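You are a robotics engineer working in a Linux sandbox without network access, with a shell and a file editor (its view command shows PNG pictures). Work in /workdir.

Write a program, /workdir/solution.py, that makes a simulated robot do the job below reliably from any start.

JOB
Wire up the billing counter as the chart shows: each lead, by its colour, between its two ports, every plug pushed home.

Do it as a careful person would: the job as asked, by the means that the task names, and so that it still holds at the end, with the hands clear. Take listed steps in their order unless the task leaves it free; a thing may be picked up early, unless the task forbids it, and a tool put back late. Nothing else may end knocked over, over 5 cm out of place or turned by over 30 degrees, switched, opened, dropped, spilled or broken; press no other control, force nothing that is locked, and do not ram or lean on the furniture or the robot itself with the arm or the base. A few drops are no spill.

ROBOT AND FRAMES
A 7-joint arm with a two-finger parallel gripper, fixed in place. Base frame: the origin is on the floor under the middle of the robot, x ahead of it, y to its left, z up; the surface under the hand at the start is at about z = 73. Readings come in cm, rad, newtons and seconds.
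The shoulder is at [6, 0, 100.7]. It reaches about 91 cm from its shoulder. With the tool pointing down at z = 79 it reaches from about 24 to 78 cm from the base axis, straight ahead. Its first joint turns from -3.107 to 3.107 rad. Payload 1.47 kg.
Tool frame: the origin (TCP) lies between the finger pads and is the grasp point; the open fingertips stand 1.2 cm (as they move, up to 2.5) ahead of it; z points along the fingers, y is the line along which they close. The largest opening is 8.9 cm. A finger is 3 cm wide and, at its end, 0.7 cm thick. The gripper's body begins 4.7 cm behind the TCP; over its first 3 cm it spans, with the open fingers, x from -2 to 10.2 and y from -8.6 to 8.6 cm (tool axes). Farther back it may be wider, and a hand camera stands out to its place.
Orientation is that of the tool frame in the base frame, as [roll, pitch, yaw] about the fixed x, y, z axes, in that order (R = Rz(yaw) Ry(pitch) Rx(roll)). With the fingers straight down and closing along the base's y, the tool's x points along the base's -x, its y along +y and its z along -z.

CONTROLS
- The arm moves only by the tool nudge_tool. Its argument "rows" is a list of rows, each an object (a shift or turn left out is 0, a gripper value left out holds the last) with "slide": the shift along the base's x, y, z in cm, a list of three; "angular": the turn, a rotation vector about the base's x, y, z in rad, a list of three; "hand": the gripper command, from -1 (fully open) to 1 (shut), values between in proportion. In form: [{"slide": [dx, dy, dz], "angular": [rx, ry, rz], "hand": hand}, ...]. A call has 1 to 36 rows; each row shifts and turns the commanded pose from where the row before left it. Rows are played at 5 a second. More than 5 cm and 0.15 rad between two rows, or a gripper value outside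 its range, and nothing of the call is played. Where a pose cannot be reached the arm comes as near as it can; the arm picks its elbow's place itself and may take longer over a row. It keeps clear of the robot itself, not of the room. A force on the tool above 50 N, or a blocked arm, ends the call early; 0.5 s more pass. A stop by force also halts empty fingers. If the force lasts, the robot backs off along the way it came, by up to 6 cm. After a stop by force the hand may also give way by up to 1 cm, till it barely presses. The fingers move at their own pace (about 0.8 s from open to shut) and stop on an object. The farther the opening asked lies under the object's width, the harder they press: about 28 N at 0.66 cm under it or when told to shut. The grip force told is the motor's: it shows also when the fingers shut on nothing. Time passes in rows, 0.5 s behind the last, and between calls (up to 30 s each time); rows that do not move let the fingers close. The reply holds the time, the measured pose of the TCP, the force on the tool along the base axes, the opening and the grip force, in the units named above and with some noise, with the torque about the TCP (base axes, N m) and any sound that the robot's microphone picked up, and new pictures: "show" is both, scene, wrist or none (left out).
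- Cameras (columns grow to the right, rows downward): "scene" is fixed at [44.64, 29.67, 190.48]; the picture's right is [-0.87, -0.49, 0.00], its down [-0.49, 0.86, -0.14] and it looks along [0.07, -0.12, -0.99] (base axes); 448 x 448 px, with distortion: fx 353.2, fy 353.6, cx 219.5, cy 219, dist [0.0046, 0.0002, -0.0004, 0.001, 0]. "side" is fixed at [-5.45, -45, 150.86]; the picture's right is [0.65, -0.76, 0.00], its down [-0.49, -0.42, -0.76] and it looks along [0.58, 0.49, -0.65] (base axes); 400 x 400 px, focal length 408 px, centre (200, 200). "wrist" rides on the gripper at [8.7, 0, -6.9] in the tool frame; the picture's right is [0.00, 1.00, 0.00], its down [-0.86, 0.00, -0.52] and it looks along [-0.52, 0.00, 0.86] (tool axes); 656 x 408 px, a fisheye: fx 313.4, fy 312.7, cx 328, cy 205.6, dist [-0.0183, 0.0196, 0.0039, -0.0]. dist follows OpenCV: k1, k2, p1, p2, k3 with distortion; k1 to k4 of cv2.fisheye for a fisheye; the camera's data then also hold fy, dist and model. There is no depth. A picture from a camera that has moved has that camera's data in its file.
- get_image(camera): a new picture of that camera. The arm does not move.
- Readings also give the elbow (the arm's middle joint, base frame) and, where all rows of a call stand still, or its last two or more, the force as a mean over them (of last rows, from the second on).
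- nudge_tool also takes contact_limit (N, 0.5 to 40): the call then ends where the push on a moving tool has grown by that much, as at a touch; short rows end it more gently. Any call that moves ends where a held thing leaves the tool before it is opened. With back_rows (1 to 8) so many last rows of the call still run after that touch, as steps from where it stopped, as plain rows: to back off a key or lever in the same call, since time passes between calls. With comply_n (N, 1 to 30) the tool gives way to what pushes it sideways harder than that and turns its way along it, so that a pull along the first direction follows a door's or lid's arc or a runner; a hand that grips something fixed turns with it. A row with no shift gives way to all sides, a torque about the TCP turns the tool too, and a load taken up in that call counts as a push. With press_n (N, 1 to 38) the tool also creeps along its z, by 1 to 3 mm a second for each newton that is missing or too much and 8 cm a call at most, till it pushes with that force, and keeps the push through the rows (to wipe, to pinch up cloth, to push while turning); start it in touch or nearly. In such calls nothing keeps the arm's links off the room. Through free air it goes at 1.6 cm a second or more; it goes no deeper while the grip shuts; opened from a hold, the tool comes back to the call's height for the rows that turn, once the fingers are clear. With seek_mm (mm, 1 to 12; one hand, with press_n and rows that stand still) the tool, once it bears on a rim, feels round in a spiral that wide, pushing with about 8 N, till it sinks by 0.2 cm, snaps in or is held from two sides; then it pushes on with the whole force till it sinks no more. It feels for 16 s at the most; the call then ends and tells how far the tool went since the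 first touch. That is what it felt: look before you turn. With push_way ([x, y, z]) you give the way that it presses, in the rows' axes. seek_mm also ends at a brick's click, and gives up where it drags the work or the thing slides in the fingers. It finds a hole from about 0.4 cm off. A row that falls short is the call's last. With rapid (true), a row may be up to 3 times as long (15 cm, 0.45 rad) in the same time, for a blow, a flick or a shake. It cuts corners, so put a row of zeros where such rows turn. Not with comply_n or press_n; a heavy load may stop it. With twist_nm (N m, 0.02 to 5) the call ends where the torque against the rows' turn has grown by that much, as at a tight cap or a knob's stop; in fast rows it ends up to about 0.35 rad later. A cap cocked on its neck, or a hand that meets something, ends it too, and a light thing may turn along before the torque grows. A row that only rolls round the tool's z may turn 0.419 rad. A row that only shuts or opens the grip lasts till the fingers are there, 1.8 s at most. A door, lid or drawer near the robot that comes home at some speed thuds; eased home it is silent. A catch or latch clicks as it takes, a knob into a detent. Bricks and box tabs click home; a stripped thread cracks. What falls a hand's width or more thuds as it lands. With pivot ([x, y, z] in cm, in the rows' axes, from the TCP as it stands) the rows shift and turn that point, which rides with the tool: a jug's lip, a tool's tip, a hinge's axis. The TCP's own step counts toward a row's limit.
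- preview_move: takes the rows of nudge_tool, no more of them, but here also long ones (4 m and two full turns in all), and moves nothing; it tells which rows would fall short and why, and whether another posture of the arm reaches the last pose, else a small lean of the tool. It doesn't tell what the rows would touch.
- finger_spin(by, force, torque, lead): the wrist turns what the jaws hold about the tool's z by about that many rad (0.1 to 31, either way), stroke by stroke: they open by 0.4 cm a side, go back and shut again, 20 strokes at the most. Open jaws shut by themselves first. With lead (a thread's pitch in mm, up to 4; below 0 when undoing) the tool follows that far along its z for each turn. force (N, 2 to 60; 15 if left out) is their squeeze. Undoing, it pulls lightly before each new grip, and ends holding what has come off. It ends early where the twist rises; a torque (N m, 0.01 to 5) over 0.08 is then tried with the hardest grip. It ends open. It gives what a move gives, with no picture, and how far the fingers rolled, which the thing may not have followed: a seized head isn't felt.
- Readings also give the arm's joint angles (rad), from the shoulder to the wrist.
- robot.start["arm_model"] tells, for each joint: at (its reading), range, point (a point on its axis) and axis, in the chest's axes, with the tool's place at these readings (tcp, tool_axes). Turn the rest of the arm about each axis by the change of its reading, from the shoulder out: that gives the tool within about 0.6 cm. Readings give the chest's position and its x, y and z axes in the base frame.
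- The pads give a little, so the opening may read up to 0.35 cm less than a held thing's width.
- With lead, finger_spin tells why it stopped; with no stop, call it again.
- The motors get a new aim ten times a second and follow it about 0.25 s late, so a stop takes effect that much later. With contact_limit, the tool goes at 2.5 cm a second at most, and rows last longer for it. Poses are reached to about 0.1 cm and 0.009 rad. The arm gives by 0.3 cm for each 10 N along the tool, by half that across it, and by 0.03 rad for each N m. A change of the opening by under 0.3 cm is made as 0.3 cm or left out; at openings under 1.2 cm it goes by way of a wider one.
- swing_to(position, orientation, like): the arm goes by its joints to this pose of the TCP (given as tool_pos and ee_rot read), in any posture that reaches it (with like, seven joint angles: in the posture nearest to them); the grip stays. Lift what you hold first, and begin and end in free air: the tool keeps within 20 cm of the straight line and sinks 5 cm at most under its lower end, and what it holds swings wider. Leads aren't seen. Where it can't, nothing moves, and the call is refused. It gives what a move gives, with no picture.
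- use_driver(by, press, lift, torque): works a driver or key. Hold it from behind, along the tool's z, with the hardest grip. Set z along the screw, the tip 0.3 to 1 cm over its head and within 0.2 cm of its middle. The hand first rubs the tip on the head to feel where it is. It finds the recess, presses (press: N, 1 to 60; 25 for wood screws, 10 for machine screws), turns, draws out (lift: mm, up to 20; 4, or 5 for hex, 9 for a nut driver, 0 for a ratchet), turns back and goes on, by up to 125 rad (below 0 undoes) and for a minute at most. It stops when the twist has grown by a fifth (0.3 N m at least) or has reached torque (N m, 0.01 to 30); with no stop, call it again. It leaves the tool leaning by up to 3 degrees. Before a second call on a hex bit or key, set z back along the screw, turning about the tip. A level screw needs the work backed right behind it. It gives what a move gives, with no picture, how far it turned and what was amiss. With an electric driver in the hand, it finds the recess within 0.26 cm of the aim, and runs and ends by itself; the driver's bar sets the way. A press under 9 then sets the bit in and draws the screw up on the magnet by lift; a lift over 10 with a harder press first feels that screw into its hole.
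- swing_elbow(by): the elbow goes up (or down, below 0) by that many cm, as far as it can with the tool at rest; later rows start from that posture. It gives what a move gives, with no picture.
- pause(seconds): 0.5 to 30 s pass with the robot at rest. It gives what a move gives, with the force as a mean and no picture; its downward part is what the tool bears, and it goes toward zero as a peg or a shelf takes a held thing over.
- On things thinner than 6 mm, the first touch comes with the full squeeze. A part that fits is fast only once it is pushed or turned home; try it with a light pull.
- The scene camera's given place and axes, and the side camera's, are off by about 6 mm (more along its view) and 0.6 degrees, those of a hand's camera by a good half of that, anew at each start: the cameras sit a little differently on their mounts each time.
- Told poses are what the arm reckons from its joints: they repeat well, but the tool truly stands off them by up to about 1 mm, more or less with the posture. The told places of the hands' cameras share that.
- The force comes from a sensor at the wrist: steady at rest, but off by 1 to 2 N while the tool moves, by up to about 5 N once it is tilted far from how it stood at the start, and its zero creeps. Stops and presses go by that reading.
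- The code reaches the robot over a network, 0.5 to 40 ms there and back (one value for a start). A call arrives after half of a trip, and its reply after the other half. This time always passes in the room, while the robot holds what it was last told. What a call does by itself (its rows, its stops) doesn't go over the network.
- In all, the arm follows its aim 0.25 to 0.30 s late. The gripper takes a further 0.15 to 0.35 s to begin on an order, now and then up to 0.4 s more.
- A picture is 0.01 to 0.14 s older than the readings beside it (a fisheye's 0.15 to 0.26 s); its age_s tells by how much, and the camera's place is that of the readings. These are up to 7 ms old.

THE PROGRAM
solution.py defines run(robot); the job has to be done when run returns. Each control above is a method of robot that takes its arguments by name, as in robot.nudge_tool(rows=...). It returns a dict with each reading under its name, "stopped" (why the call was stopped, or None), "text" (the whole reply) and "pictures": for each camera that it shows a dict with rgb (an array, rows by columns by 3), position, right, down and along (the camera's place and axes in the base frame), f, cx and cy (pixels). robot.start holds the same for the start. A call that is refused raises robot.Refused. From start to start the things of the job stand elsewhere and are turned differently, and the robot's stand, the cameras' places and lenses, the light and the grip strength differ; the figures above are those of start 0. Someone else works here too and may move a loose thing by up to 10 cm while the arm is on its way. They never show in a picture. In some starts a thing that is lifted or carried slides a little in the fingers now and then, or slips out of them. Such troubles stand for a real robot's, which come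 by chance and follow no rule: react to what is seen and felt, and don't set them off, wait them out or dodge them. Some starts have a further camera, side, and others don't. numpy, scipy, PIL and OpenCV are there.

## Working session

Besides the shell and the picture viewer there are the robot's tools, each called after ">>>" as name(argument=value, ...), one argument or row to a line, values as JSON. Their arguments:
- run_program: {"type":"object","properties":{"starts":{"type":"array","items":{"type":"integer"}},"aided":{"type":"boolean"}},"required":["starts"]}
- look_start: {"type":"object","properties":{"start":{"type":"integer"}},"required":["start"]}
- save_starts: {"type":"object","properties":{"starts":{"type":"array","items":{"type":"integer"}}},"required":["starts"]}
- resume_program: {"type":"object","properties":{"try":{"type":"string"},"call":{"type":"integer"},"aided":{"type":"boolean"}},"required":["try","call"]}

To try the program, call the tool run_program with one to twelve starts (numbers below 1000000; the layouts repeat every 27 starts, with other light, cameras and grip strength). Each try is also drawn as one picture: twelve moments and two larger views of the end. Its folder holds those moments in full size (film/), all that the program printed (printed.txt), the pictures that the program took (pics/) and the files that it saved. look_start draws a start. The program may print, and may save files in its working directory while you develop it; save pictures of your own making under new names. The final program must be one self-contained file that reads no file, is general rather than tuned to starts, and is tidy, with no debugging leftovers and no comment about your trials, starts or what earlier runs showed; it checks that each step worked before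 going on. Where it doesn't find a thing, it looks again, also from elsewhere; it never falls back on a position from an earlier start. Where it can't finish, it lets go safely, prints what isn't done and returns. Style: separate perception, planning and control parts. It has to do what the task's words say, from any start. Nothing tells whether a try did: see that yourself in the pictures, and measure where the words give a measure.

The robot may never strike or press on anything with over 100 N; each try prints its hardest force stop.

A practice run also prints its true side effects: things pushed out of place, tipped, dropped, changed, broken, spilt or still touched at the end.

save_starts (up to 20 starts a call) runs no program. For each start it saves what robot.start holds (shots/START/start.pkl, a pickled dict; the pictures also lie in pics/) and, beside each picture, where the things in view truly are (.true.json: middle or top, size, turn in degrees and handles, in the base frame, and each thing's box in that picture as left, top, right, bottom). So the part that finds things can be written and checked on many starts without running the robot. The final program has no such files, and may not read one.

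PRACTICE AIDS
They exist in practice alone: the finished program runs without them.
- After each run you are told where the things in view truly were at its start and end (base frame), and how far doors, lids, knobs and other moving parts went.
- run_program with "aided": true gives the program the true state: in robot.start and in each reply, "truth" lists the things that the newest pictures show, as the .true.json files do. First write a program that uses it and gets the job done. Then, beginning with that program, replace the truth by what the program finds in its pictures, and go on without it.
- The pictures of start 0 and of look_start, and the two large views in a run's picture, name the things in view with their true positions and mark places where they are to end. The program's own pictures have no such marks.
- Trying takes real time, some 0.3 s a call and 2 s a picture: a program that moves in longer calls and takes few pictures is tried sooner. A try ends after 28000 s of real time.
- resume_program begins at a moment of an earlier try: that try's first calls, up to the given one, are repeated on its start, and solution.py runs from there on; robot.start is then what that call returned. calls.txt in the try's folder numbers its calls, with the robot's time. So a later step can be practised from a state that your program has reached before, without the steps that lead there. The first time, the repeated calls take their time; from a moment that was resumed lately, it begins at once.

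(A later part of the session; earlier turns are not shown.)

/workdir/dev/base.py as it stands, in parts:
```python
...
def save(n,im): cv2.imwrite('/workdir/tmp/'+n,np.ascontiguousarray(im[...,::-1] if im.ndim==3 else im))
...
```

```bash
cd /workdir; cat src/3_planning.py
```

```text
# =============================================================================
# Planning: postures, viewpoints, grasps and the order of the work
# =============================================================================

TRAVEL_HEIGHT = 16.0


class Kinematics:
    """The arm's model, used to choose between its postures before it moves."""

    def __init__(self, start):
        model = start["arm_model"]
        chest = Pose(np.array(start["chest position"]), np.array(start["chest axes"]).T)
        self.zero, self.limits = np.array(model["at"]), np.array(model["range"])
        self.points = chest.place(model["point"])
        self.directions = np.array(model["axis"]) @ chest.axes.T
        self.tool = chest.then(Pose(np.array(model["tcp"]), np.array(model["tool_axes"]).T))
        self.shoulder = self.points[1]

    def forward(self, joints):
        """The tool's pose, and how each joint shifts it (in units of 30 cm) and turns it."""
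        link, points, directions = Pose(np.zeros(3), np.eye(3)), [], []
        for point, direction, angle in zip(self.points, self.directions, joints - self.zero):
            points.append(link.place(point))
            directions.append(link.axes @ direction)
            rotation = turn(direction * angle)
            link = link.then(Pose(point - rotation @ point, rotation))
        tool = link.then(self.tool)
        return tool, np.hstack([np.cross(directions, tool.position - points) / 30, directions]).T

    def solve(self, pose, joints):
        """Joint angles near the given ones that reach a pose, or None."""
        low, high = self.limits[:, 0] + 0.03, self.limits[:, 1] - 0.03
        low[3] = 0.7
        for _ in range(25):
            tool, jacobian = self.forward(joints)
            shift, rotation = tool.gap_to(pose)
            error = np.concatenate([shift / 30, rotation])
            if np.linalg.norm(error) < 3e-3:
                return joints
            free = np.ones(7, bool)
            for _ in range(2):
                usable = jacobian * free
                step = usable.T @ np.linalg.solve(usable @ usable.T + 1e-4 * np.eye(6), error)
                free &= ~(((joints <= low) & (step < 0)) | ((joints >= high) & (step > 0)))
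            joints = np.clip(joints + step * min(1.0, 0.4 / np.abs(step).max()), low, high)
        return None

    def bearing(self, pose):
        return heading_of(pose.position - self.shoulder)

    def twist(self, pose):
        """How far the hand is turned to the right of the arm's bearing.

        With no twist the last joint is just beyond either end of its range, so the arm has two
        postures: side 1 for twists above zero, and side -1 for those below.
        """
        return wrap(self.bearing(pose) - heading_of(pose.axes[:, 1]) + math.pi / 2)

    def wind(self, pose, side):
        """How far the last joint is from its end stop in a side's posture; below zero the elbow has to help."""
        return (side * self.twist(pose) + 1.5) % (2 * math.pi) - 1.5

    def posture(self, pose, side):
        """The plain, elbow-up joint angles for a pose, or None if it is out of reach."""
        last = side * max(self.wind(pose, side) - math.pi, -3.0)
        return self.solve(pose, np.array([self.bearing(pose), 0.3, 0.0, 1.9, 0.0, 0.8, last]))

    def reaches(self, pose):
        return self.posture(pose, 1 if self.twist(pose) > 0 else -1) is not None

    def upright_way(self, joints):
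        """Postures with the upper arm upright, by which an elbow that has swung far round gets back with the hand high."""
        upright = np.array([joints[0], 0.0, joints[2], 1.8, 0.0, 1.35, joints[6]])
        return [upright, upright + joints[2] * np.array([1, 0, -1, 0, 0, 0, 0])]

    def for_side(self, pose, side):
        """The pose, turned just enough to suit a side."""
        lack = max(0.0, 0.15 - self.wind(pose, side))
        return Pose(pose.position, turn(-side * lack * UP) @ pose.axes)


def hub_pose(row, shoulder, lateral):
    """A pose high above the counter where the hand can turn freely."""
    into, left, _ = row.to_row(shoulder)
    return row.tool_pose([max(-22.0, min(into + 34, -16.0)), np.clip(lateral, left - 45, left + 45), 24.0])


def survey_pose(row, lateral, number, side):
    """Viewpoints along the row; they differ in turn, which reveals how the camera is mounted."""
    height, tilt, heading, roll = ((15.5, 0.3, -0.12, 0.0), (17.5, 0.15, -0.4, 0.0),
                                   (10.0, 0.22, -0.1, 0.25), (15.5, 0.35, 0.25, -0.15))[number % 4]
    return row.tool_pose([-7.5, lateral, height], tilt, side * heading, side * roll)


def chart_pose(row, lateral):
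    return row.tool_pose([-17.0, lateral, 45.0], 0.65)


def inspection_pose(row, lateral):
    return row.tool_pose([-5.5, lateral, TRAVEL_HEIGHT + 1.5], 0.4)


# --- leads and their order -------------------------------------------------------

@dataclass(eq=False)
class Socket:
    """A port that the chart gives a colour, with the plug as it is to sit in it.

    held is the pose in the tool frame of the plug that was last brought to it, and seen_out how far
    out that plug seemed to stand just after it had snapped in.
    """
    port: Port
    home: Plug
    lateral: float
    height: float
    seated: bool = False
    checked: bool = False
    held: Pose = None
    seen_out: float = 0.0

    def plug_pose(self, out):
        """The pose of a plug that is lined up with the port and stands some way out of it."""
        return self.home.pose.shifted(-out * self.home.pose.axes[:, 0])


@dataclass(eq=False)
class Lead:
    """A lead with its two sockets, the left one first, and its loose plugs as they were last seen.

    tries and grasps tell what has been tried since one of its plugs last went home.
    """
    colour: str
    kind: Kind
    sockets: list
    loose: list = field(default_factory=list)
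    tries: int = 0
    grasps: list = field(default_factory=list)

    @property
    def empty(self):
        return [socket for socket in self.sockets if not socket.seated]

    @property
    def anchors(self):
        """Where the cord leaves the plugs that are seated."""
        return [socket.plug_pose(BODY_LENGTH / 2 + BOOT_LENGTH).position for socket in self.sockets if socket.seated]

    def resting_heading(self, plug, point):
        """How a plug will point if it is put down at a point: away from the middle of its springy cord."""
        middle = plug.pose.place([-CORD_LENGTH / 2, 0, 0])[:2]
        for end in (self.anchors + [point]) * 5:
            middle = end[:2] + CORD_LENGTH / 2 * ahead(heading_of(middle - end[:2]))[:2]
        return heading_of(point[:2] - middle)

    def stretch(self, start, end):
        """By how much fingers that may be in the loop of the finished lead would overstretch it on a way."""
        before, after = (sum(np.linalg.norm(point - anchor) for anchor in self.anchors) for point in (start, end))
        return max(0.0, after - max(before, CORD_LENGTH - 6)) if not self.empty and before < CORD_LENGTH + 3 else 0.0

    def remember(self, plugs):
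        """Note newly seen plugs, and keep old ones only for those that were not seen."""
        def apart(old):
            return min((np.linalg.norm(old.pose.position - new.pose.position) for new in plugs), default=0.0)

        self.loose = (plugs + sorted(self.loose, key=apart, reverse=True))[:len(self.empty)]

    def others(self, plug):
        """The loose plugs without the one that lies there."""
        return sorted(self.loose, key=lambda each: np.linalg.norm(each.pose.position - plug.pose.position))[1:]

    def note_home(self, plug):
        """Note that the plug that lay there has gone into its socket."""
        self.loose, self.tries, self.grasps = self.others(plug), 0, []


def match_chart(row, ports, chart):
    """The leads that the chart asks for, or an empty list if the ports don't match it."""
    ports = sorted(ports, key=lambda port: -row.to_row(port.centre)[1])
    tiers = {tuple(port for port in ports if abs(port.centre[2] - other.centre[2]) < 0.7) for other in ports}
    tiers = sorted(sorted(tiers, key=len)[-2:], key=lambda tier: -tier[0].centre[2])
    if [len(tier) for tier in tiers] != [len(tier) for tier in chart]:
        return []
    colours = {port: colour for pair in zip(tiers, chart) for port, colour in zip(*pair)}
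    leads = []
    for colour in dict.fromkeys(colours.values()):
        ends = [port for port in ports if colours.get(port) == colour]
        kind = KINDS[np.prod([port.outlines for port in ends], 0).argmax()]
        homes = [Plug(colour, kind, Pose(port.centre - BODY_LENGTH / 2 * ahead(row.heading), row.axes)) for port in ends]
        leads.append(Lead(colour, kind, [Socket(port, home, *row.to_row(port.centre)[1:])
                                         for port, home in zip(ends, homes)]))
    return leads


def covering_risk(lead, leads, row):
    """Roughly how many loose plugs of other leads the loop of a lead will lie on once it is plugged in."""
    left, right = (socket.lateral for socket in lead.sockets)
    angles = np.linspace(0, math.pi, 40)
    depth = (CORD_LENGTH - 0.65 * (left - right)) / 2
    loop = np.column_stack([-3 - depth * np.sin(angles).clip(0) ** 0.7,
                            (left + right) / 2 + (left - right) / 2 * np.cos(angles)])
    places = [row.to_row(plug.pose.position)[:2] for other in leads if other is not lead for plug in other.loose]
    return sum(math.exp(-np.sum((loop - place) ** 2, 1).min() / 4.0 ** 2) for place in places)


def overhangs(lead, leads):
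    """How many empty sockets of other leads will have a plug of this one right above the hand that fills them."""
    return sum(abs(upper.lateral - lower.lateral) < 7.5 and upper.height > lower.height + 3
               for upper in lead.sockets for other in leads if other is not lead for lower in other.empty)


def next_lead(leads, row):
    """The lead to work on: one that is half done, else the one that will hinder least; hard ones wait their turn."""
    return min((lead for lead in leads if lead.empty), default=None, key=lambda lead: (
        lead.tries // 3, len(lead.empty), covering_risk(lead, leads, row) + overhangs(lead, leads)))


def draping_cost(lead, plug, lateral, row):
    """The cost of taking a plug to a place along the row, if that drapes its cord over the lead's other plug."""
    here = row.to_row(plug.pose.position)[1]
    others = [row.to_row(each.pose.position)[1] for each in lead.others(plug)]
    return sum(np.clip(12 - 2 * np.sign(here - other) * (lateral - other), 0, 20) for other in others)


def pairing_cost(lead, plug, socket, row):
    """The cost of taking a plug to a socket first, if that crosses the lead."""
    here = row.to_row(plug.pose.position)[1]
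    crossed = any((here > row.to_row(each.pose.position)[1]) != (socket is lead.sockets[0]) for each in lead.others(plug))
    return 16 * crossed + draping_cost(lead, plug, socket.lateral, row)


# --- grasps and carrying -------------------------------------------------------------

TILTS = (0.25, 0.34, 0.43, 0.52)
WIND_RANGE = (-0.36, 3.5)
CORRIDOR = -8.0
STANDOFF = 2.7
HOVER = 6.0


@dataclass(frozen=True, eq=False)
class Grasp:
    """Where and how wide to grip.  Only a direct grasp is fit to push the plug into its port."""
    spot: Pose
    tool: Pose
    opening: float
    width: float
    direct: bool
    cost: float
    side: int = 0

    def crowding(self, clutter):
        """How much of the clutter, in square cm as seen from above, the fingers would come down on or enclose."""
        local = self.spot.local(clutter)
        inside = (np.abs(local[:, 0]) < FINGER_HALF_WIDTH + 0.15) & (np.abs(local[:, 1]) < self.opening / 2 + 0.65)
        return len(np.unique(clutter[inside, :2].round(2), axis=0)) * CLUTTER_STEP ** 2


def grasp_at(spot, table_z, tilt, width, spare, direct, cost):
    """A grasp with the middle of the fingertips over a level spot, along its x, and just clear of the counter."""
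    axes = tool_axes(heading_of(spot.axes[:, 0]), tilt)
    tip = np.array([*spot.position[:2], table_z + min(0.15, width / 6) + FINGER_HALF_WIDTH * math.sin(tilt)])
    return Grasp(spot, Pose(tip - axes[:, 2] * fingertip_depth(width), axes), width + spare, width, direct, cost)


def possible_grasps(plug, cord, table_z, best_tilt=TILTS[0]):
    """Grasps on a lying plug's body, from behind or from the front, and on its cord."""
    level, width = Pose(plug.pose.position, level_axes(plug.heading)), plug.kind.width
    for spare, narrow in ((1.6, 0.0), (0.9, 0.6)):
        for back, tilt in itertools.product((0.6, 1.0, 1.4), TILTS):
            spot = level.shifted(-(back - (tilt - TILTS[0])) * level.axes[:, 0])
            yield grasp_at(spot, table_z, tilt, width, spare, True, narrow + back + 0.75 + 3 * abs(tilt - best_tilt))
        for back, tilt, flip in itertools.product((-1.8, -0.9, 0.0, 0.9, 2.0), (0.0, 0.25, 0.5), (0.0, math.pi)):
            spot = Pose(level.place([-back, 0, 0]), level_axes(plug.heading + flip))
            yield grasp_at(spot, table_z, tilt, width, spare, False, 6 + narrow + abs(back) + abs(tilt - 0.2) + flip)
    for (index, spot), tilt in itertools.product(list(enumerate(cord))[3::2], (0.0, 0.2)):
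        yield grasp_at(spot, table_z, tilt, 2 * CORD_RADIUS, 1.2, False, 11 + 0.15 * index + tilt)


def centred(held):
    """A plug's pose in the tool frame once the pads have squared it up between them."""
    forward = held.axes[:, 0] * [1, 0, 1]
    forward /= np.linalg.norm(forward)
    left = np.array([0.0, 1.0, 0.0])
    return Pose(held.position * [1, 0, 1], np.column_stack([forward, left, np.cross(forward, left)]))


class Planner:
    """Chooses grasps and ways that the arm can reach and that keep the hand off the devices."""

    def __init__(self, model, row, leads):
        self.model, self.row, self.leads = model, row, leads
        self.sockets = [socket for lead in leads for socket in lead.sockets]

    def seated_plugs(self):
        return [socket.home for socket in self.sockets if socket.seated]

    def clearance(self, tool, gap, rise=0.0):
        """How far the hand stays from the devices and the seated plugs, also on a way up by rise."""
        hand = tool.place(hand_points(gap))
        room = -self.row.to_row(hand)[:, 0].max()
        for plug in self.seated_plugs():
            local = plug.pose.local(hand) + [BOOT_LENGTH / 2, 0, 0]
            local[:, 2] -= np.clip(local[:, 2], -rise, 0)
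            half = np.array([BODY_LENGTH + BOOT_LENGTH, plug.kind.width, plug.kind.height]) / 2
            room = min(room, (np.abs(local) - half).max(1).min())
        return room

    def suits(self, tool, side):
        return WIND_RANGE[0] < self.model.wind(tool, side) < WIND_RANGE[1] and self.model.posture(tool, side) is not None

    def strain(self, tools):
        """By how much the last joint falls short of some poses on the side that suits them best, and that side."""
        winds = {side: [self.model.wind(tool, side) for tool in tools] for side in (1, -1)}
        return min((max(0.1 - min(each), max(each) - math.pi), side) for side, each in winds.items())

    @staticmethod
    def poses_for(grasp, plug, socket):
        """The poses of the tool that a grasp has to allow."""
        pushing = socket.plug_pose(-0.3).then(plug.flat.pose.inverse()).then(grasp.tool)
        return [grasp.tool, grasp.tool.shifted(UP * HOVER)] + [pushing] * grasp.direct

    def with_side(self, grasp, plug, socket):
        """The grasp with its side and the cost of the strain on it."""
        strain, side = self.strain(self.poses_for(grasp, plug, socket))
        return replace(grasp, side=side, cost=grasp.cost + 2 * max(0.0, strain) + 8 * max(0.0, strain - 0.35))

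    def allows(self, grasp, plug, socket):
        return (self.clearance(grasp.tool, grasp.opening, 15.0) > 0.35
                and (not grasp.direct or self.can_push(socket, grasp.tool.inverse().then(plug.flat.pose), 0.25))
                and all(self.suits(tool, grasp.side) for tool in self.poses_for(grasp, plug, socket)))

    def choose_grasp(self, lead, plug, socket, cord, clutter):
        """The cheapest grasp on a lying plug that is free, within reach and not tried in vain, or None."""
        grasps, failures = [], sum(old.direct for old in lead.grasps)
        for grasp in possible_grasps(plug, cord, self.row.table_z, TILTS[2 if failures % 2 else 0]):
            crowding = grasp.crowding(clutter)
            grasp = replace(grasp, cost=grasp.cost + 15 * (crowding > 0.15) + 8 * crowding)
            for each in [grasp] + [replace(grasp, direct=False, cost=grasp.cost + 4.5)] * grasp.direct:
                repeats = sum(old.direct == each.direct and np.linalg.norm(old.spot.position - each.spot.position) < 1.2
                              for old in lead.grasps)
                grasps.append(self.with_side(replace(each, cost=each.cost + 6 * repeats), plug, socket))
        return next((grasp for grasp in sorted(grasps, key=lambda grasp: grasp.cost)
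                     if self.allows(grasp, plug, socket)), None)

    def within_reach(self, pose):
        """The pose, drawn in towards the shoulder as far as the arm needs."""
        for _ in range(20):
            if self.model.reaches(pose):
                break
            pose = pose.shifted(-1.5 * ahead(self.model.bearing(pose)))
        return pose

    def way_over(self, start, goal, side):
        """Poses that take the empty hand over the cords to above a goal, turning it the way its side allows."""
        ends = []
        for pose in (start, goal):
            into, left, height = self.row.to_row(pose.position)
            away = max(0.0, 3.0 - self.clearance(pose, FULL_GAP))
            ends.append(self.within_reach(Pose(self.row.to_base([into - away, left, max(height, TRAVEL_HEIGHT)]), pose.axes)))
        change = side * (self.model.wind(ends[0], side) - self.model.wind(ends[1], side))
        if abs(change) > 1.0:
            into, left, height = self.row.to_row(ends[1].position)
            place = self.row.to_base([min(into, -14.0), left, height])
            ends[1:1] = [self.within_reach(Pose(place, axes)) for axes in (turn(UP * change / 2) @ start.axes, goal.axes)]
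        return ends

    def can_push(self, socket, held, margin=0.1):
        """Whether a plug that is held like this can be pushed all the way home."""
        tool = socket.plug_pose(0.0).then(held.inverse())
        return self.clearance(tool, socket.home.kind.width) > margin and self.model.reaches(tool)

    def carrying_way(self, start, socket):
        """Poses that take a plug up, along the row above the cords, and before a socket."""
        goal = socket.plug_pose(socket.home.kind.nose + STANDOFF)
        begin, end = self.row.to_row(start.position), self.row.to_row(goal.position)
        low, high = sorted((begin[1], end[1]))
        height = 1.5 + max(each.height for each in self.sockets
                           if each is socket or (each.seated and low - 8 < each.lateral < high + 8))
        return [start.shifted(UP * 2.0),
                Pose(self.row.to_base([min(begin[0], CORRIDOR), begin[1], height]), start.axes),
                Pose(self.row.to_base([CORRIDOR, end[1], height]), goal.axes), goal]

    def shifting_way(self, grasp, tool):
        """Poses of the tool that draw a plug off the devices and take it to above another place.

        A long way leads over the cords, unless the plug would dangle from its cord.
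        """
        far = np.linalg.norm(tool.position - grasp.tool.position) > 7.0 and grasp.width > 1.0
        height = UP * (10.0 if far else 3.5)
        drawn = grasp.tool.shifted(UP * 2.0 - 1.5 * ahead(self.row.heading))
        return [drawn, drawn.shifted(height - UP * 2.0), tool.shifted(height), tool.shifted(UP * 3.0)]

    def resting_places(self, lead, plug, socket, grasp, overview):
        """Where a plug might be put down, best first: each as (the plug as it will lie, its next grasp)."""
        here = self.row.to_row(plug.pose.position)
        laterals = [each.lateral for each in self.sockets]
        pad = box_points([-4.5, -3.0, 0.0], [3.5, 3.0, 0.0], 0.3)
        places = []
        for into, left in itertools.product(np.arange(-23, -6, 1.5), np.arange(min(laterals) - 6, max(laterals), 1.5)):
            point = self.row.to_base([into, left, 0.0])
            shift = point - self.row.to_base(here * [1, 1, 0])
            if 3 < np.linalg.norm(shift) < 22 and all(np.linalg.norm(point - anchor) < 0.75 * CORD_LENGTH
                                                      for anchor in lead.anchors):
                resting = lying(plug.colour, plug.kind, point, lead.resting_heading(plug, point), self.row.table_z)
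                then = self.with_side(next(possible_grasps(resting, [], self.row.table_z)), resting, socket)
                cost = (then.cost + 100 * (1 - bare_share(overview, resting.pose.place(pad))) + 0.25 * np.linalg.norm(shift)
                        + 3 * sum(other.stretch(grasp.spot.position, grasp.spot.position + shift) for other in self.leads)
                        + 5 * sum(np.linalg.norm(old.spot.position - point) < 3 for old in lead.grasps)
                        + 0.5 * draping_cost(lead, plug, left, self.row))
                places.append((cost, resting, then))
        return [place[1:] for place in sorted(places, key=lambda place: place[0])]

    def free_spot(self, lead, plug, socket, grasp, overview):
        """The tool's pose for putting a plug down where it lies clear and, if that can be, ready for its socket."""
        places = self.resting_places(lead, plug, socket, grasp, overview)[:60]
        ready = (resting for resting, then in places if self.allows(then, resting, socket))
        for resting in itertools.chain(ready, (resting for resting, _ in places)):
            for part in (1.0, 0.5, 0.0):
                axes = turn(UP * part * wrap(resting.heading - plug.heading)) @ plug.pose.axes
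                tool = Pose(resting.pose.position, axes).then(plug.pose.inverse()).then(grasp.tool)
                if self.clearance(tool, grasp.opening, 15.0) > 1.0 and self.suits(tool, grasp.side):
                    return tool
        raise Trouble("there was no room to put a plug down")
```

```bash
cd /workdir; cat src/4_control.py
```

```text
# =============================================================================
# Control: moving, looking, gripping and pushing
# =============================================================================

MAX_ROWS = 36
SETTLING_ROWS = [{}] * 3


def hand_value(gap):
    return float(np.clip(1 - 2 * gap / FULL_GAP, -1, 1))


def tool_pose_of(reply):
    return Pose(np.array(reply["tool_pos"], float), Rotation.from_euler("xyz", reply["ee_rot"]).as_matrix())


def rows_for(start, path):
    steps = (before.gap_to(after) for before, after in zip([start] + path, path))
    return [{"slide": shift.tolist(), "angular": rotation.tolist()} for shift, rotation in steps]


class Arm:
    """The robot's controls together with its latest readings."""

    def __init__(self, robot):
        self.robot, self.reply = robot, robot.start
        self.model = Kinematics(robot.start)
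        self.mount, self.idle_force = np.zeros(6), np.zeros(3)

    @property
    def pose(self):
        return tool_pose_of(self.reply)

    @property
    def gap(self):
        return self.reply["finger_gap"]

    @property
    def force(self):
        return np.array(self.reply["force"], float)

    @property
    def pull(self):
        """The force on the hand, less what the sensor read at the latest viewpoint."""
        return self.force - self.idle_force

    @property
    def holding(self):
        return self.reply["grasp_force"] > 5 and self.gap > 0.12

    @property
    def joints(self):
        return np.array(self.reply["joint angles"], float)

    @property
    def side(self):
        return 1 if self.joints[6] < 0 else -1

    @property
    def swivelled(self):
        """Whether the elbow has swung far out to help the last joint."""
        return abs(self.joints[2]) > 0.9

    @property
    def snapped(self):
        return any(line.startswith("heard:") and "snap" in line for line in self.reply["text"].splitlines())

    def view(self):
        """The hand camera's picture that came with the latest reply."""
        return View.of(self.reply["pictures"]["wrist"], self.pose, self.gap).mounted(self.mount)

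    def call(self, control, **arguments):
        try:
            self.reply = control(**arguments)
        except self.robot.Refused as refusal:
            raise Trouble(f"the robot refused a move ({refusal})") from refusal

    def play(self, rows, **options):
        self.call(self.robot.nudge_tool, rows=rows, **options)
        dbg("   play", len(rows), options, self.state())  # DBG

    def state(self):  # DBG
        return f"t{self.reply['time_s']} p{self.pose.position} q{self.joints} F{self.force} g{self.gap} {(self.reply['stopped'] or '')[:70]} {self.reply['text'].split('chest axes')[1].split(chr(10))[1:] or ''}"  # DBG

    def go(self, *poses, step=4.5, gap=None, limit=None, look=False):
        """Move through poses.  False if something is in the way; Trouble if they are out of reach."""
        for way in (poses, poses[-1:]):
            rows = rows_for(self.pose, along(self.pose, way, step)) + SETTLING_ROWS * look
            if gap is not None:
                rows[0]["hand"] = hand_value(gap)
            for first in range(0, len(rows), MAX_ROWS):
                options = {"contact_limit": limit} if limit else {}
                if look and first + MAX_ROWS >= len(rows):
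                    options["show"] = "wrist"
                self.play(rows[first:first + MAX_ROWS], **options)
                if self.reply["stopped"]:
                    return False
            shift, rotation = self.pose.gap_to(poses[-1])
            if np.linalg.norm(shift) < 0.5 and np.linalg.norm(rotation) < 0.05:
                return True
            if np.linalg.norm(shift) > 3.0:
                break
        raise Trouble("a pose was out of the arm's reach")

    def look(self, *poses, gap=None, limit=None):
        """The hand camera's view, at rest, from the last of the poses."""
        if not self.go(*poses or [self.pose], gap=gap, limit=limit, look=True):
            raise Trouble("the hand met something on its way to a viewpoint")
        self.idle_force = self.force
        return self.view()

    def swing_to(self, pose, like):
        self.call(self.robot.swing_to, position=pose.position.tolist(), like=like.tolist(),
                  orientation=Rotation.from_matrix(pose.axes).as_euler("xyz").tolist())
        dbg("   swing", self.state())  # DBG
        if self.reply["stopped"]:
            raise Trouble("the arm was stopped while it swung round")

    def swing(self, pose, side):
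        """Go to a pose in free air by the joints, and end in the plain posture of a side."""
        pose = self.model.for_side(pose, side)
        like = self.model.posture(pose, side)
        if like is None:
            raise Trouble("a pose was out of the arm's reach")
        try:
            self.swing_to(pose, like)
        except Trouble:
            dbg("NOTE upright")  # DBG
            for joints in self.model.upright_way(self.joints):
                self.swing_to(self.model.forward(joints)[0], joints)
            self.swing_to(pose, like)

    def settle(self, pose):
        """Work off what is left between the tool and a pose nearby."""
        for _ in range(3):
            shift, rotation = self.pose.gap_to(pose)
            if np.abs(shift).max() < 0.06 and np.linalg.norm(rotation) < 0.012:
                return
            self.play([{"slide": (0.6 * shift).tolist(), "angular": (0.6 * rotation).tolist()}, {}])

    def set_gap(self, gap):
        self.play([{"hand": hand_value(gap)}])

    def press(self, way, force, axes, tip):
        """Push a held tip along a way, giving way sideways but keeping the tool's axes.  True if it snaps."""
        rotation = self.pose.gap_to(Pose(self.pose.position, axes))[1]
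        self.play([{"slide": (0.01 * way).tolist(), "angular": (rotation / 8).tolist()}] * 8, press_n=force,
                  push_way=way.tolist(), comply_n=2, pivot=(self.pose.axes @ tip).tolist())
        return self.snapped

    def seek(self, way, width):
        """Feel round for an opening with a light push.  True if the held tip has sunk into one."""
        self.play([{}] * 8, press_n=14, push_way=way.tolist(), seek_mm=width)
        return "it sank" in (self.reply["stopped"] or "")
```

```bash
cd /workdir; cat src/5_job.py; cat dev/dbg.py
```

```text
# =============================================================================
# The job
# =============================================================================

PUSHES = (20.0, 26.0, 32.0, 38.0)
ARM_GIVE = 0.21
CORD_PULL = 5.0
MAX_TRIES = 9
MAX_ROUNDS = 4


class Job:
    """Surveys the counter, then takes each plug to its port and checks it."""

    def __init__(self, robot):
        self.robot, self.arm = robot, Arm(robot)
        self.row = self.planner = None
        self.leads = []

    # --- getting about ---------------------------------------------------------

    def lateral_of(self, point):
        return self.row.to_row(point)[1]

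    def give_way(self):
        """Follow a cord that pulls at the hand until it is slack."""
        for _ in range(4):
            pull = self.arm.pull * [1, 1, 0]
            goal = self.arm.pose.shifted(2.0 * ahead(heading_of(pull)))
            if np.linalg.norm(pull) < 1.2 or self.planner.clearance(goal, self.arm.gap) < 1.5:
                return
            self.arm.go(goal, step=1.0, limit=CORD_PULL)

    def lift_clear(self):
        """Lift the empty hand out of the cords, giving way to any that hold it."""
        for _ in range(8):
            lift = self.row.table_z + TRAVEL_HEIGHT - self.arm.pose.position[2]
            goal = self.planner.within_reach(self.arm.pose.shifted(UP * lift))
            try:
                if lift < 1.0 or self.arm.go(goal, limit=CORD_PULL):
                    return
            except Trouble:
                self.arm.go(self.arm.model.for_side(goal.shifted(-3 * ahead(self.row.heading)), self.arm.side),
                            limit=CORD_PULL)
            dbg("NOTE hooked", self.arm.pull.round())  # DBG
            self.give_way()
        raise Trouble("a cord holds the hand")

    def rise(self):
        """Leave the counter and the devices for the nearest hub."""
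        self.lift_clear()
        here = self.arm.pose
        hub = hub_pose(self.row, self.arm.model.shoulder, self.lateral_of(here.position))
        upright = Pose(hub.position, tool_axes(heading_of(here.axes[:, 1]) - math.pi / 2, 0.0))
        if np.linalg.norm(hub.position - here.position) > 0.5:
            self.arm.go(self.arm.model.for_side(upright, self.arm.side))

    def to_hub(self, lateral, side):
        self.rise()
        self.arm.swing(hub_pose(self.row, self.arm.model.shoulder, lateral), side)

    # --- the survey --------------------------------------------------------------

    def locate_row(self):
        """Find the row of devices, if need be by turning to look elsewhere."""
        views = [self.arm.view(), View.of(self.robot.start["pictures"]["scene"])]
        shoulder = self.arm.model.shoulder
        for bearing in (0.4, -0.4, 1.0, -1.0, None):
            found = find_row(views, shoulder)
            if found:
                return found[0]
            if bearing is not None:
                self.arm.swing(Pose(shoulder + 32 * ahead(bearing) + 10 * UP, tool_axes(bearing, 0.0)), self.arm.side)
                views.append(self.arm.look())
        raise Trouble("the row of devices was not found")

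    def walk_along(self, side, first, beyond):
        """Close views of the fronts, from near the arm's middle to past the last label on one side."""
        centre = self.lateral_of(self.arm.model.shoulder)
        self.to_hub(centre + 18 * side, side)
        views, outermost = [], first + 14
        for number in range(12):
            distance = first + 7 * number
            poses = (survey_pose(self.row, centre + side * distance, each, side) for each in (number, 3))
            pose = next(filter(self.arm.model.reaches, poses), None)
            if pose is None or distance > outermost + beyond:
                break
            if self.arm.swivelled:
                self.to_hub(centre + side * max(distance, 18), side)
            views.append(self.arm.look(pose, gap=FULL_GAP))
            labels = [side * (self.lateral_of(anchor) - centre) for _, anchor in find_labels(views[-1], self.row)]
            outermost = max([outermost] + labels)
        return views

    def look_at_chart(self, middle):
        for offset in (0, 8, -8, 16, -16):
            pose = chart_pose(self.row, middle + offset)
            self.to_hub(middle + offset, self.arm.side)
            chart = read_chart(self.arm.look(self.arm.model.for_side(pose, self.arm.side)), self.row)
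            if chart:
                return chart
        raise Trouble("the chart could not be read")

    def survey_once(self, views, first, beyond):
        """Add the views of a walk to either side, and match the ports that all views show with the chart."""
        self.arm.mount = np.zeros(6)
        for side in (self.arm.side, -self.arm.side):
            views += self.walk_along(side, first, beyond)
        self.row, ports, self.arm.mount = survey_ports(views, self.row)
        laterals = [self.lateral_of(port.centre) for port in ports]
        self.leads = match_chart(self.row, ports, self.look_at_chart((min(laterals) + max(laterals)) / 2))
        dbg("survey", round(self.row.heading, 3), round(self.row.distance, 2), self.arm.mount, len(views), len(ports), [s.kind.name[:3] for s in self.leads])  # DBG

    def survey(self):
        """Find the ports and give each its colour from the chart."""
        self.row, views = self.locate_row(), []
        self.planner = Planner(self.arm.model, self.row, [])
        for first, beyond in ((3.5, 16.0), (7.0, 23.0), (5.0, 23.0)):
            self.attempt(self.survey_once, views, first, beyond)
            if self.leads:
                self.planner = Planner(self.arm.model, self.row, self.leads)
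                return
        raise Trouble("the ports that were found do not match the chart")

    # --- finding and taking a plug -------------------------------------------------

    def loose_plugs(self, colours, lead):
        return find_plugs(colours, self.row, lead.colour, lead.kind, self.planner.seated_plugs())[:len(lead.empty)]

    def overview(self, lateral):
        """Look down on the counter and note where the loose plugs lie."""
        self.to_hub(lateral, 1 if lateral > self.lateral_of(self.arm.model.shoulder) else -1)
        colours = Colours(self.arm.look(gap=FULL_GAP))
        found = {lead: self.loose_plugs(colours, lead) for lead in self.leads if lead.empty}
        for lead, plugs in found.items():
            lead.remember(plugs)
        return colours, found

    def search(self, lead):
        """Find a lead's loose plugs, and return the view from above that shows them."""
        start = np.mean([self.lateral_of(plug.pose.position) for plug in lead.loose]
                        or [socket.lateral for socket in lead.sockets]) + 3.0 * (lead.tries % 3 - 1)
        best = [], None
        for number, offset in enumerate((0, 7, -12, 18, -24, 30, -36)):
            colours, found = self.overview(start + offset)
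            best = max(best, (found[lead], colours), key=lambda option: len(option[0]))
            if len(best[0]) == len(lead.empty) or (best[0] and number >= 2):
                lead.loose = best[0]
                return best[1]
        raise Trouble(f"no loose {lead.colour} plug was found")

    def plan_grasp(self, lead, plug, socket, views):
        cord = max((trace_cord(colours, plug, self.row.table_z) for colours in reversed(views)), key=len)
        clutter = find_clutter(views, plug, cord, self.row.table_z)
        grasp = self.planner.choose_grasp(lead, plug, socket, cord, clutter)
        dbg("  plug", self.row.to_row(plug.pose.position)[:2], round(wrap(plug.heading - self.row.heading), 2), round(plug.fit, 2), "cord", len(cord), "->", round(socket.lateral), grasp and f"{'direct' if grasp.direct else 'ASIDE'} cost {grasp.cost:.1f} at {plug.pose.local(grasp.spot.position)[0]:.1f} w{grasp.width} o{grasp.opening:.1f} side {grasp.side} tilt {math.acos(-grasp.tool.axes[2, 2]):.2f}", "k", keep("plug", views[-1].view, plug, grasp, clutter))  # DBG
        return grasp

    def choose_move(self, lead, overview):
        """Which plug of a lead to take to which socket, and with what grasp."""
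        options = [(grasp.cost + pairing_cost(lead, plug, socket, self.row), plug, socket, grasp)
                   for plug, socket in itertools.product(lead.loose, lead.empty)
                   for grasp in [self.plan_grasp(lead, plug, socket, [overview])] if grasp]
        if not options:
            raise Trouble(f"no {lead.colour} plug can be reached")
        return min(options, key=lambda option: option[0])[1:]

    def hover(self, grasp):
        """Go over the place of a grasp, and look."""
        goal = grasp.tool.shifted(UP * HOVER)
        if grasp.side != self.arm.side:
            self.to_hub(self.lateral_of(goal.position), grasp.side)
        shift, rotation = self.arm.pose.gap_to(goal)
        if np.linalg.norm(shift) > 4.0 or np.linalg.norm(rotation) > 0.5:
            self.lift_clear()
            self.arm.go(*self.planner.way_over(self.arm.pose, goal, grasp.side), gap=max(grasp.opening, 3.5))
        return Colours(self.arm.look(goal, limit=CORD_PULL))

    def approach(self, lead, plug, socket, grasp, overview):
        """Go over a plug, and correct its pose and the grasp by what close views show."""
        views = [overview]
        for _ in range(3):
            views.append(self.hover(grasp))
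            seen = fit_lying(views[-1], plug, self.row.table_z, trust=0.25)
            if seen.fit < 0.55 or np.linalg.norm(seen.pose.position - plug.pose.position) > 1.5:
                if len(views) > 2 and not grasp.direct:
                    return plug, grasp
                lead.grasps.append(grasp)
                raise Trouble(f"the {plug.colour} plug was not where it had been seen")
            plug, planned, grasp = seen, grasp, self.plan_grasp(lead, seen, socket, views)
            if grasp is None:
                raise Trouble(f"the {plug.colour} plug can't be reached")
            shift, rotation = planned.tool.gap_to(grasp.tool)
            if grasp.side == self.arm.side and np.linalg.norm(shift) < 2.5 and np.linalg.norm(rotation) < 0.4:
                return plug, grasp
        self.hover(grasp)
        return plug, grasp

    def grip(self, grasp):
        """Lower the fingers round a plug or its cord and shut them."""
        self.arm.go(grasp.tool.shifted(UP * 3.0), gap=grasp.opening, limit=10)
        self.arm.go(grasp.tool, step=0.6, limit=6)
        short = self.arm.pose.position[2] - grasp.tool.position[2]
        if short > 0.45:
            raise Trouble("the fingers came down on something")
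        self.arm.settle(grasp.tool.shifted(UP * (short + 0.08 if self.arm.reply["stopped"] else 0.0)))
        self.arm.set_gap(0.0)
        if abs(self.arm.gap - grasp.width) > (0.14 if grasp.direct else 0.7) or self.arm.gap < 0.12:
            raise Trouble("the fingers did not close on the plug as planned")

    def carry(self, tools):
        """Take what the fingers hold through some poses of the tool, without tearing at a cord."""
        width = self.arm.gap
        for tool in [*map(self.planner.within_reach, tools[:-1]), tools[-1]]:
            for _ in range(12):
                arrived = self.arm.go(tool, step=2.0, limit=CORD_PULL + 1)
                if self.arm.gap < width - 0.25:
                    raise Trouble("the plug slipped out of the fingers")
                if arrived or np.linalg.norm(self.arm.pull) > 3.0:
                    break
            if not arrived:
                dbg("NOTE pull", self.arm.pull.round())  # DBG
                raise Trouble("the lead caught on something")

    def lay_aside(self, lead, plug, socket, grasp, overview):
        """Draw a plug that can't be used as it lies out to a better place."""
        tool = self.planner.free_spot(lead, plug, socket, grasp, overview)
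        dbg("  aside to", self.row.to_row(tool.then(grasp.tool.inverse()).then(plug.pose).position), round(heading_of(tool.axes[:, 1]) - heading_of(grasp.tool.axes[:, 1]), 2))  # DBG
        self.grip(grasp)
        self.carry(self.planner.shifting_way(grasp, tool))
        keep("aside", self.arm.look())  # DBG
        self.arm.go(tool.shifted(UP * 0.2), step=0.8, limit=5)
        self.arm.set_gap(grasp.opening)
        self.arm.go(self.arm.pose.shifted(UP * 2.0), limit=CORD_PULL)
        self.arm.set_gap(grasp.opening + 1.8)

    # --- plugging in -------------------------------------------------------------------

    def line_up(self, socket):
        """Look at the held plug and its port.  Corrects how the plug is held, and returns the port's offset."""
        nose, held = socket.home.kind.nose, socket.held
        view = self.arm.look(socket.plug_pose(nose + STANDOFF).then(held.inverse()), limit=10)
        plug = fit_held(Colours(view), replace(socket.home, pose=self.arm.pose.then(held)))
        change = self.arm.pose.then(held).inverse().then(plug.pose)
        drop, pitch = change.place([BODY_LENGTH / 2 + nose, 0, 0])[2], math.asin(change.axes[2, 0])
        anchor, fit = locate_patch(view, self.row, socket.port.anchor, socket.port.patch, 0.5)
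        dbg("  held", change.position[1:], f"drop {drop:.2f} pitch {pitch:.2f} fit {plug.fit:.2f} port", ((anchor - socket.port.anchor) @ self.row.axes)[1:], round(fit, 2), "k", keep("held", view, plug))  # DBG
        if plug.fit < 0.4 or abs(drop) > 1.1 or abs(pitch) > 0.4:
            raise Trouble("the plug sits badly between the fingers")
        if abs(drop) < 0.25 and abs(pitch) < 0.15:
            change = Pose(change.position * [0, 1, 0], np.eye(3))
        socket.held = held.then(change)
        return anchor - socket.port.anchor if fit > 0.5 else np.zeros(3)

    def depth_in(self, socket):
        """How far the held plug's nose has gone into its port while it is pressed."""
        out = -socket.home.pose.local(self.arm.pose.place(socket.held.position))
        dbg("  out", out, self.arm.force, "seek" if "sank" in str(self.arm.reply["stopped"]) else "", "SNAP" * self.arm.snapped)  # DBG
        return socket.home.kind.nose - out[0] - ARM_GIVE

    def push_in(self, socket, seek, doubtful):
        """From just before the port, find its mouth and push harder and harder.  True if the plug snaps home."""
        forward = ahead(self.row.heading)
        press = partial(self.arm.press, forward, axes=socket.home.pose.then(socket.held.inverse()).axes,
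                        tip=socket.held.place([BODY_LENGTH / 2 + socket.home.kind.nose, 0, 0]))
        home, depth = press(10.0), self.depth_in(socket)
        if depth < -0.2 and not doubtful:
            socket.held = socket.held.shifted(-depth * socket.held.axes[:, 0])
        elif not home:
            sank = (doubtful or depth < 0.06) and self.arm.seek(forward, seek)
            home = self.arm.snapped or ((self.depth_in(socket) > 0.06 or sank) and any(map(press, PUSHES)))
        self.depth_in(socket)  # DBG
        press(1.0)
        return home

    def draw_out(self, socket):
        self.arm.go(self.arm.pose.shifted(-(socket.home.kind.nose + 0.8) * ahead(self.row.heading)), step=0.4)

    def insert(self, socket):
        """Bring the held plug's nose into its port and push it home."""
        for number, seek in enumerate((4, 5, 8)):
            offset = self.line_up(socket)
            if not self.planner.can_push(socket, socket.held):
                break
            entry = socket.plug_pose(socket.home.kind.nose + 0.3).shifted(offset).then(socket.held.inverse())
            if self.arm.go(entry, step=0.5, limit=8):
                self.arm.settle(entry)
            if self.push_in(socket, seek, doubtful=number > 0):
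                return
            self.draw_out(socket)
        raise Trouble(f"a {socket.home.colour} plug did not go into its port")

    def inspect(self, socket):
        """Look at a port from above: how far out its plug seems to stand, or None if none is in it."""
        self.lift_clear()
        for offset in (0.0, 4.0, -4.0):
            tool = self.planner.within_reach(inspection_pose(self.row, socket.lateral + offset))
            out, fit = fit_seated(Colours(self.arm.look(self.arm.model.for_side(tool, self.arm.side))), socket.home)
            dbg("  seated", round(out, 2), round(fit, 2), socket.home.colour, round(socket.seen_out, 2), "k", keep("seated", self.arm.view(), socket.home))  # DBG
            if fit > 0.55 and out < socket.home.kind.nose + 0.2:
                return out
        return None

    def revisit(self, socket):
        side = 1 if socket.lateral > self.lateral_of(self.arm.model.shoulder) else -1
        if side != self.arm.side or abs(socket.lateral - self.lateral_of(self.arm.pose.position)) > 25:
            self.to_hub(socket.lateral, side)
        return self.inspect(socket)

    def plug_in(self, socket):
        """Push the held plug home, let go of it, and see that it stays."""
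        self.insert(socket)
        self.arm.set_gap(socket.home.kind.width + 1.0)
        self.arm.go(self.arm.pose.shifted(-2.5 * self.arm.pose.axes[:, 2]), step=1.0, limit=CORD_PULL)
        out = self.inspect(socket)
        if out is None:
            raise Trouble(f"a {socket.home.colour} plug did not stay in its port")
        socket.seated, socket.seen_out = True, out

    def connect(self, lead):
        """One try: take a loose plug and either plug it in or lay it ready for the next try."""
        for socket in lead.empty:
            if socket.held and (out := self.revisit(socket)) is not None:
                self.plug_in_again(socket, out)
                return
            socket.held = None
        overview = self.search(lead)
        plug, socket, grasp = self.choose_move(lead, overview)
        plug, grasp = self.approach(lead, plug, socket, grasp, overview)
        lead.grasps.append(grasp)
        if not grasp.direct:
            self.lay_aside(lead, plug, socket, grasp, overview)
            return
        self.grip(grasp)
        held = centred(self.arm.pose.inverse().then(plug.flat.pose))
        self.carry([pose.then(held.inverse()) for pose in self.planner.carrying_way(plug.flat.pose, socket)])
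        socket.held = held
        self.plug_in(socket)
        lead.note_home(plug)

    def plug_in_again(self, socket, out):
        """Take hold of a plug that is only part of the way in its port, and plug it in anew."""
        dbg("NOTE again")  # DBG
        tool, width = socket.plug_pose(out).then(socket.held.inverse()), socket.home.kind.width
        grasp = Grasp(tool, tool, width + 1.0, width, False, 0.0, self.planner.strain([tool])[1])
        self.hover(grasp)
        self.grip(grasp)
        socket.seated = False
        self.draw_out(socket)
        self.plug_in(socket)

    def check(self, socket):
        """See whether a plug is still home, and mend it if it stands out."""
        out = self.revisit(socket)
        if out is None:
            socket.seated = False
        elif out > max(socket.seen_out, 0.0) + 0.3:
            self.plug_in_again(socket, out - socket.seen_out)
        else:
            socket.checked = True

    # --- the whole job -------------------------------------------------------------------

    def let_go(self):
        """Put down whatever the fingers hold, and open them."""
        try:
            if self.arm.holding:
                self.give_way()
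                into, left, height = self.row.to_row(self.arm.pose.position)
                if height > 4.5:
                    self.arm.go(Pose(self.row.to_base([min(into, -9.5), left, height]), self.arm.pose.axes), limit=CORD_PULL)
                    self.arm.go(self.arm.pose.shifted(-UP * (height - 3.1)), step=1.0, limit=CORD_PULL)
        except Trouble as trouble:
            print(f"While putting a plug down, {trouble}.")
        if self.arm.reply["grasp_force"] > 5:
            self.arm.set_gap(self.arm.gap + 1.2)

    def attempt(self, step, *arguments):
        """Do a step; if it goes wrong, say so and let go."""
        try:
            step(*arguments)
        except Trouble as trouble:
            dbg("TROUBLE", trouble)  # DBG
            print(f"Setback: {trouble}.")
            self.let_go()

    def wire(self):
        """Plug in all leads, and go over the plugs until one round finds them all home."""
        sockets = sorted(self.planner.sockets, key=lambda socket: -socket.lateral)
        for lateral in np.linspace(sockets[0].lateral, sockets[-1].lateral, 5)[1:-1][::self.arm.side]:
            self.attempt(self.overview, lateral)
        for _ in range(MAX_ROUNDS):
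            while (lead := next_lead(self.leads, self.row)) and lead.tries < MAX_TRIES:
                keep_state(self)  # DBG
                lead.tries += 1
                dbg("socket", lead.colour, len(lead.empty), "try", lead.tries, self.arm.reply["time_s"])  # DBG
                self.attempt(self.connect, lead)
            dbg("socket check")  # DBG
            for socket in sockets[::self.arm.side]:
                socket.checked = False
                if socket.seated:
                    self.attempt(self.check, socket)
            if all(socket.checked or lead.tries >= MAX_TRIES for lead in self.leads for socket in lead.sockets):
                return


def run(robot):
    job = Job(robot)
    try:
        job.survey()
    except Trouble as trouble:
        print(f"No lead is plugged in: {trouble}.")
        return
    job.wire()
    job.attempt(job.rise)
    missing = [f"{len(lead.empty)} {lead.colour}" for lead in job.leads if lead.empty]
    print("Plugs that are not home: " + ", ".join(missing) if missing else "All plugs are home.")


np.set_printoptions(precision=2,suppress=True,linewidth=250)
def dbg(*a):
    with open('log.txt','a') as f: print(*a,file=f)
import pickle
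_kept=[0]
def _flat(o):
    if isinstance(o,(list,tuple)): return [_flat(x) for x in o]
    if hasattr(o,'__dataclass_fields__'): return {'_c':type(o).__name__,**{k:_flat(v) for k,v in vars(o).items() if k!='partner'}}
    return o
def _unflat(o):
    if isinstance(o,list): return [_unflat(x) for x in o]
    if isinstance(o,dict) and '_c' in o: return globals()[o['_c']](**{k:_unflat(v) for k,v in o.items() if k!='_c'})
    return o
def keep(name,*o):
    _kept[0]+=1; f=f'k{_kept[0]:03d}_{name}.pkl'; pickle.dump(_flat(o),open(f,'wb')); return _kept[0]
def kept(f): return _unflat(pickle.load(open(f,'rb')))
def keep_state(job):
    pickle.dump((_flat(job.row),_flat(job.leads),job.arm.mount,job.arm.idle_force,{k:job.robot.start[k] for k in ('arm_model','chest position','chest axes')}),open(f"s{job.arm.reply['time_s']}.pkl",'wb'))
def load_state(robot,f):
    row,leads,mount,idle,start=pickle.load(open(f,'rb'))
    robot.start={**robot.start,**start}
    job=Job(robot); job.row,job.leads=_unflat(row),_unflat(leads); job.arm.mount,job.arm.idle_force=mount,idle
    job.planner=Planner(job.arm.model,job.row,job.leads); return job
```

>>> resume_program(
  try="022_start16",
  call=124,
)

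```text
start 16: the program ran to its end; ended at 295 s after 5 calls; force stops 0; side effects: none; picture: runs/025_start16/film.png
truly, at the start (base frame, cm): yellow lead middle [36.9, 39.9, 73.3]; yellow plug middle [48.9, 47.6, 73.7], turned -72.0 degrees; yellow plug middle [51.2, 40.8, 73.7], turned -72.0 degrees; blue lead middle [31.4, 28.3, 73.3]; blue plug middle [45.5, 27.7, 73.6], turned -107.0 degrees; blue plug middle [43.3, 20.8, 73.6], turned -107.0 degrees; purple lead middle [32.5, 13.4, 73.3]; purple plug middle [46.5, 15.3, 73.6], turned -97.0 degrees; purple plug middle [45.6, 8.2, 73.6], turned -97.0 degrees; green lead middle [32.9, -2.4, 73.3]; green plug middle [46.9, 0.0, 73.7], turned -95.0 degrees; green plug middle [46.3, -7.2, 73.7], turned -95.0 degrees; red lead middle [35.0, -16.8, 73.3]; red plug middle [49.1, -16.1, 73.7], turned -102.0 degrees; red plug middle [47.6, -23.1, 73.7], turned -102.0 degrees; orange lead middle [22.5, -29.3, 73.1]
truly, at the end (base frame, cm): yellow lead middle [36.9, 39.9, 73.3]; yellow plug middle [48.9, 47.6, 73.7], turned -72.0 degrees; yellow plug middle [51.2, 40.8, 73.7], turned -72.0 degrees; blue lead middle [31.4, 28.3, 73.3]; blue plug middle [45.5, 27.7, 73.6], turned -107.0 degrees; blue plug middle [43.3, 20.8, 73.6], turned -107.0 degrees; purple lead middle [32.5, 13.4, 73.3]; purple plug middle [46.5, 15.3, 73.6], turned -97.0 degrees; purple plug middle [45.6, 8.2, 73.6], turned -97.0 degrees; green lead middle [42.2, -11.4, 76.4]; green plug middle [55.1, -8.2, 77.0], turned -90.0 degrees; green plug middle [55.1, -16.5, 77.0], turned -91.0 degrees; red lead middle [45.1, -17.9, 76.7]; red plug middle [55.0, -2.4, 83.4], turned -90.0 degrees; red plug middle [55.0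, -34.5, 77.0], turned -91.0 degrees; orange lead middle [22.6, -29.2, 73.1]
open [50.94 -2.52 90.49] [-0.5 -0.1 -0.6] 8.84 
back [45.92 -2.44 93.43] [-0.6 -0.3 -0.4] 8.84 
back [40.88 -2.49 96.48] [-0.5 -0.1 -0.4] 8.84
```

```bash
cd /workdir; ls runs/025_start16 runs/025_start16/pics; cat runs/022_start16/calls.txt | sed -n 115,140p | cut -c1-160; python3 - <<E
from PIL import Image
import glob
fs=sorted(glob.glob('runs/025_start16/pics/*wrist.png'))
print(fs)
ims=[Image.open(f) for f in fs[-4:]]
W,H=ims[0].size
o=Image.new('RGB',(W*2,H*2))
for i,m in enumerate(ims): o.paste(m,((i%2)*W,(i//2)*H))
o.save('tmp/s.png')
E
```

```text
runs/025_start16:
calls.txt
film
film.png
log.txt
pics
printed.txt
solution.py

runs/025_start16/pics:
155_wrist.json
155_wrist.png
158_wrist.json
158_wrist.png
159_wrist.json
159_wrist.png
160_wrist.json
160_wrist.png
161_wrist.json
161_wrist.png
115 267.1 s nudge_tool
116 268.9 s nudge_tool
117 270.3 s nudge_tool
118 272.1 s nudge_tool
119 274.2 s nudge_tool
120 276.4 s nudge_tool
121 278.9 s nudge_tool
122 280.3 s nudge_tool
123 281.9 s nudge_tool
124 283.4 s nudge_tool
125 285.9 s nudge_tool
126 287.3 s swing_to
127 288.4 s swing_to
128 289.5 s nudge_tool
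129 290.4 s swing_to
130 291.6 s swing_to
131 293.3 s nudge_tool
132 294.4 s swing_to
133 295.6 s swing_to
134 296.5 s swing_to
135 297.5 s swing_to
136 299.7 s nudge_tool
137 302.9 s nudge_tool
138 306.9 s nudge_tool
139 308.9 s nudge_tool
140 310.7 s nudge_tool
['runs/025_start16/pics/155_wrist.png', 'runs/025_start16/pics/158_wrist.png', 'runs/025_start16/pics/159_wrist.png', 'runs/025_start16/pics/160_wrist.png', 'runs/025_start16/pics/161_wrist.png']
```

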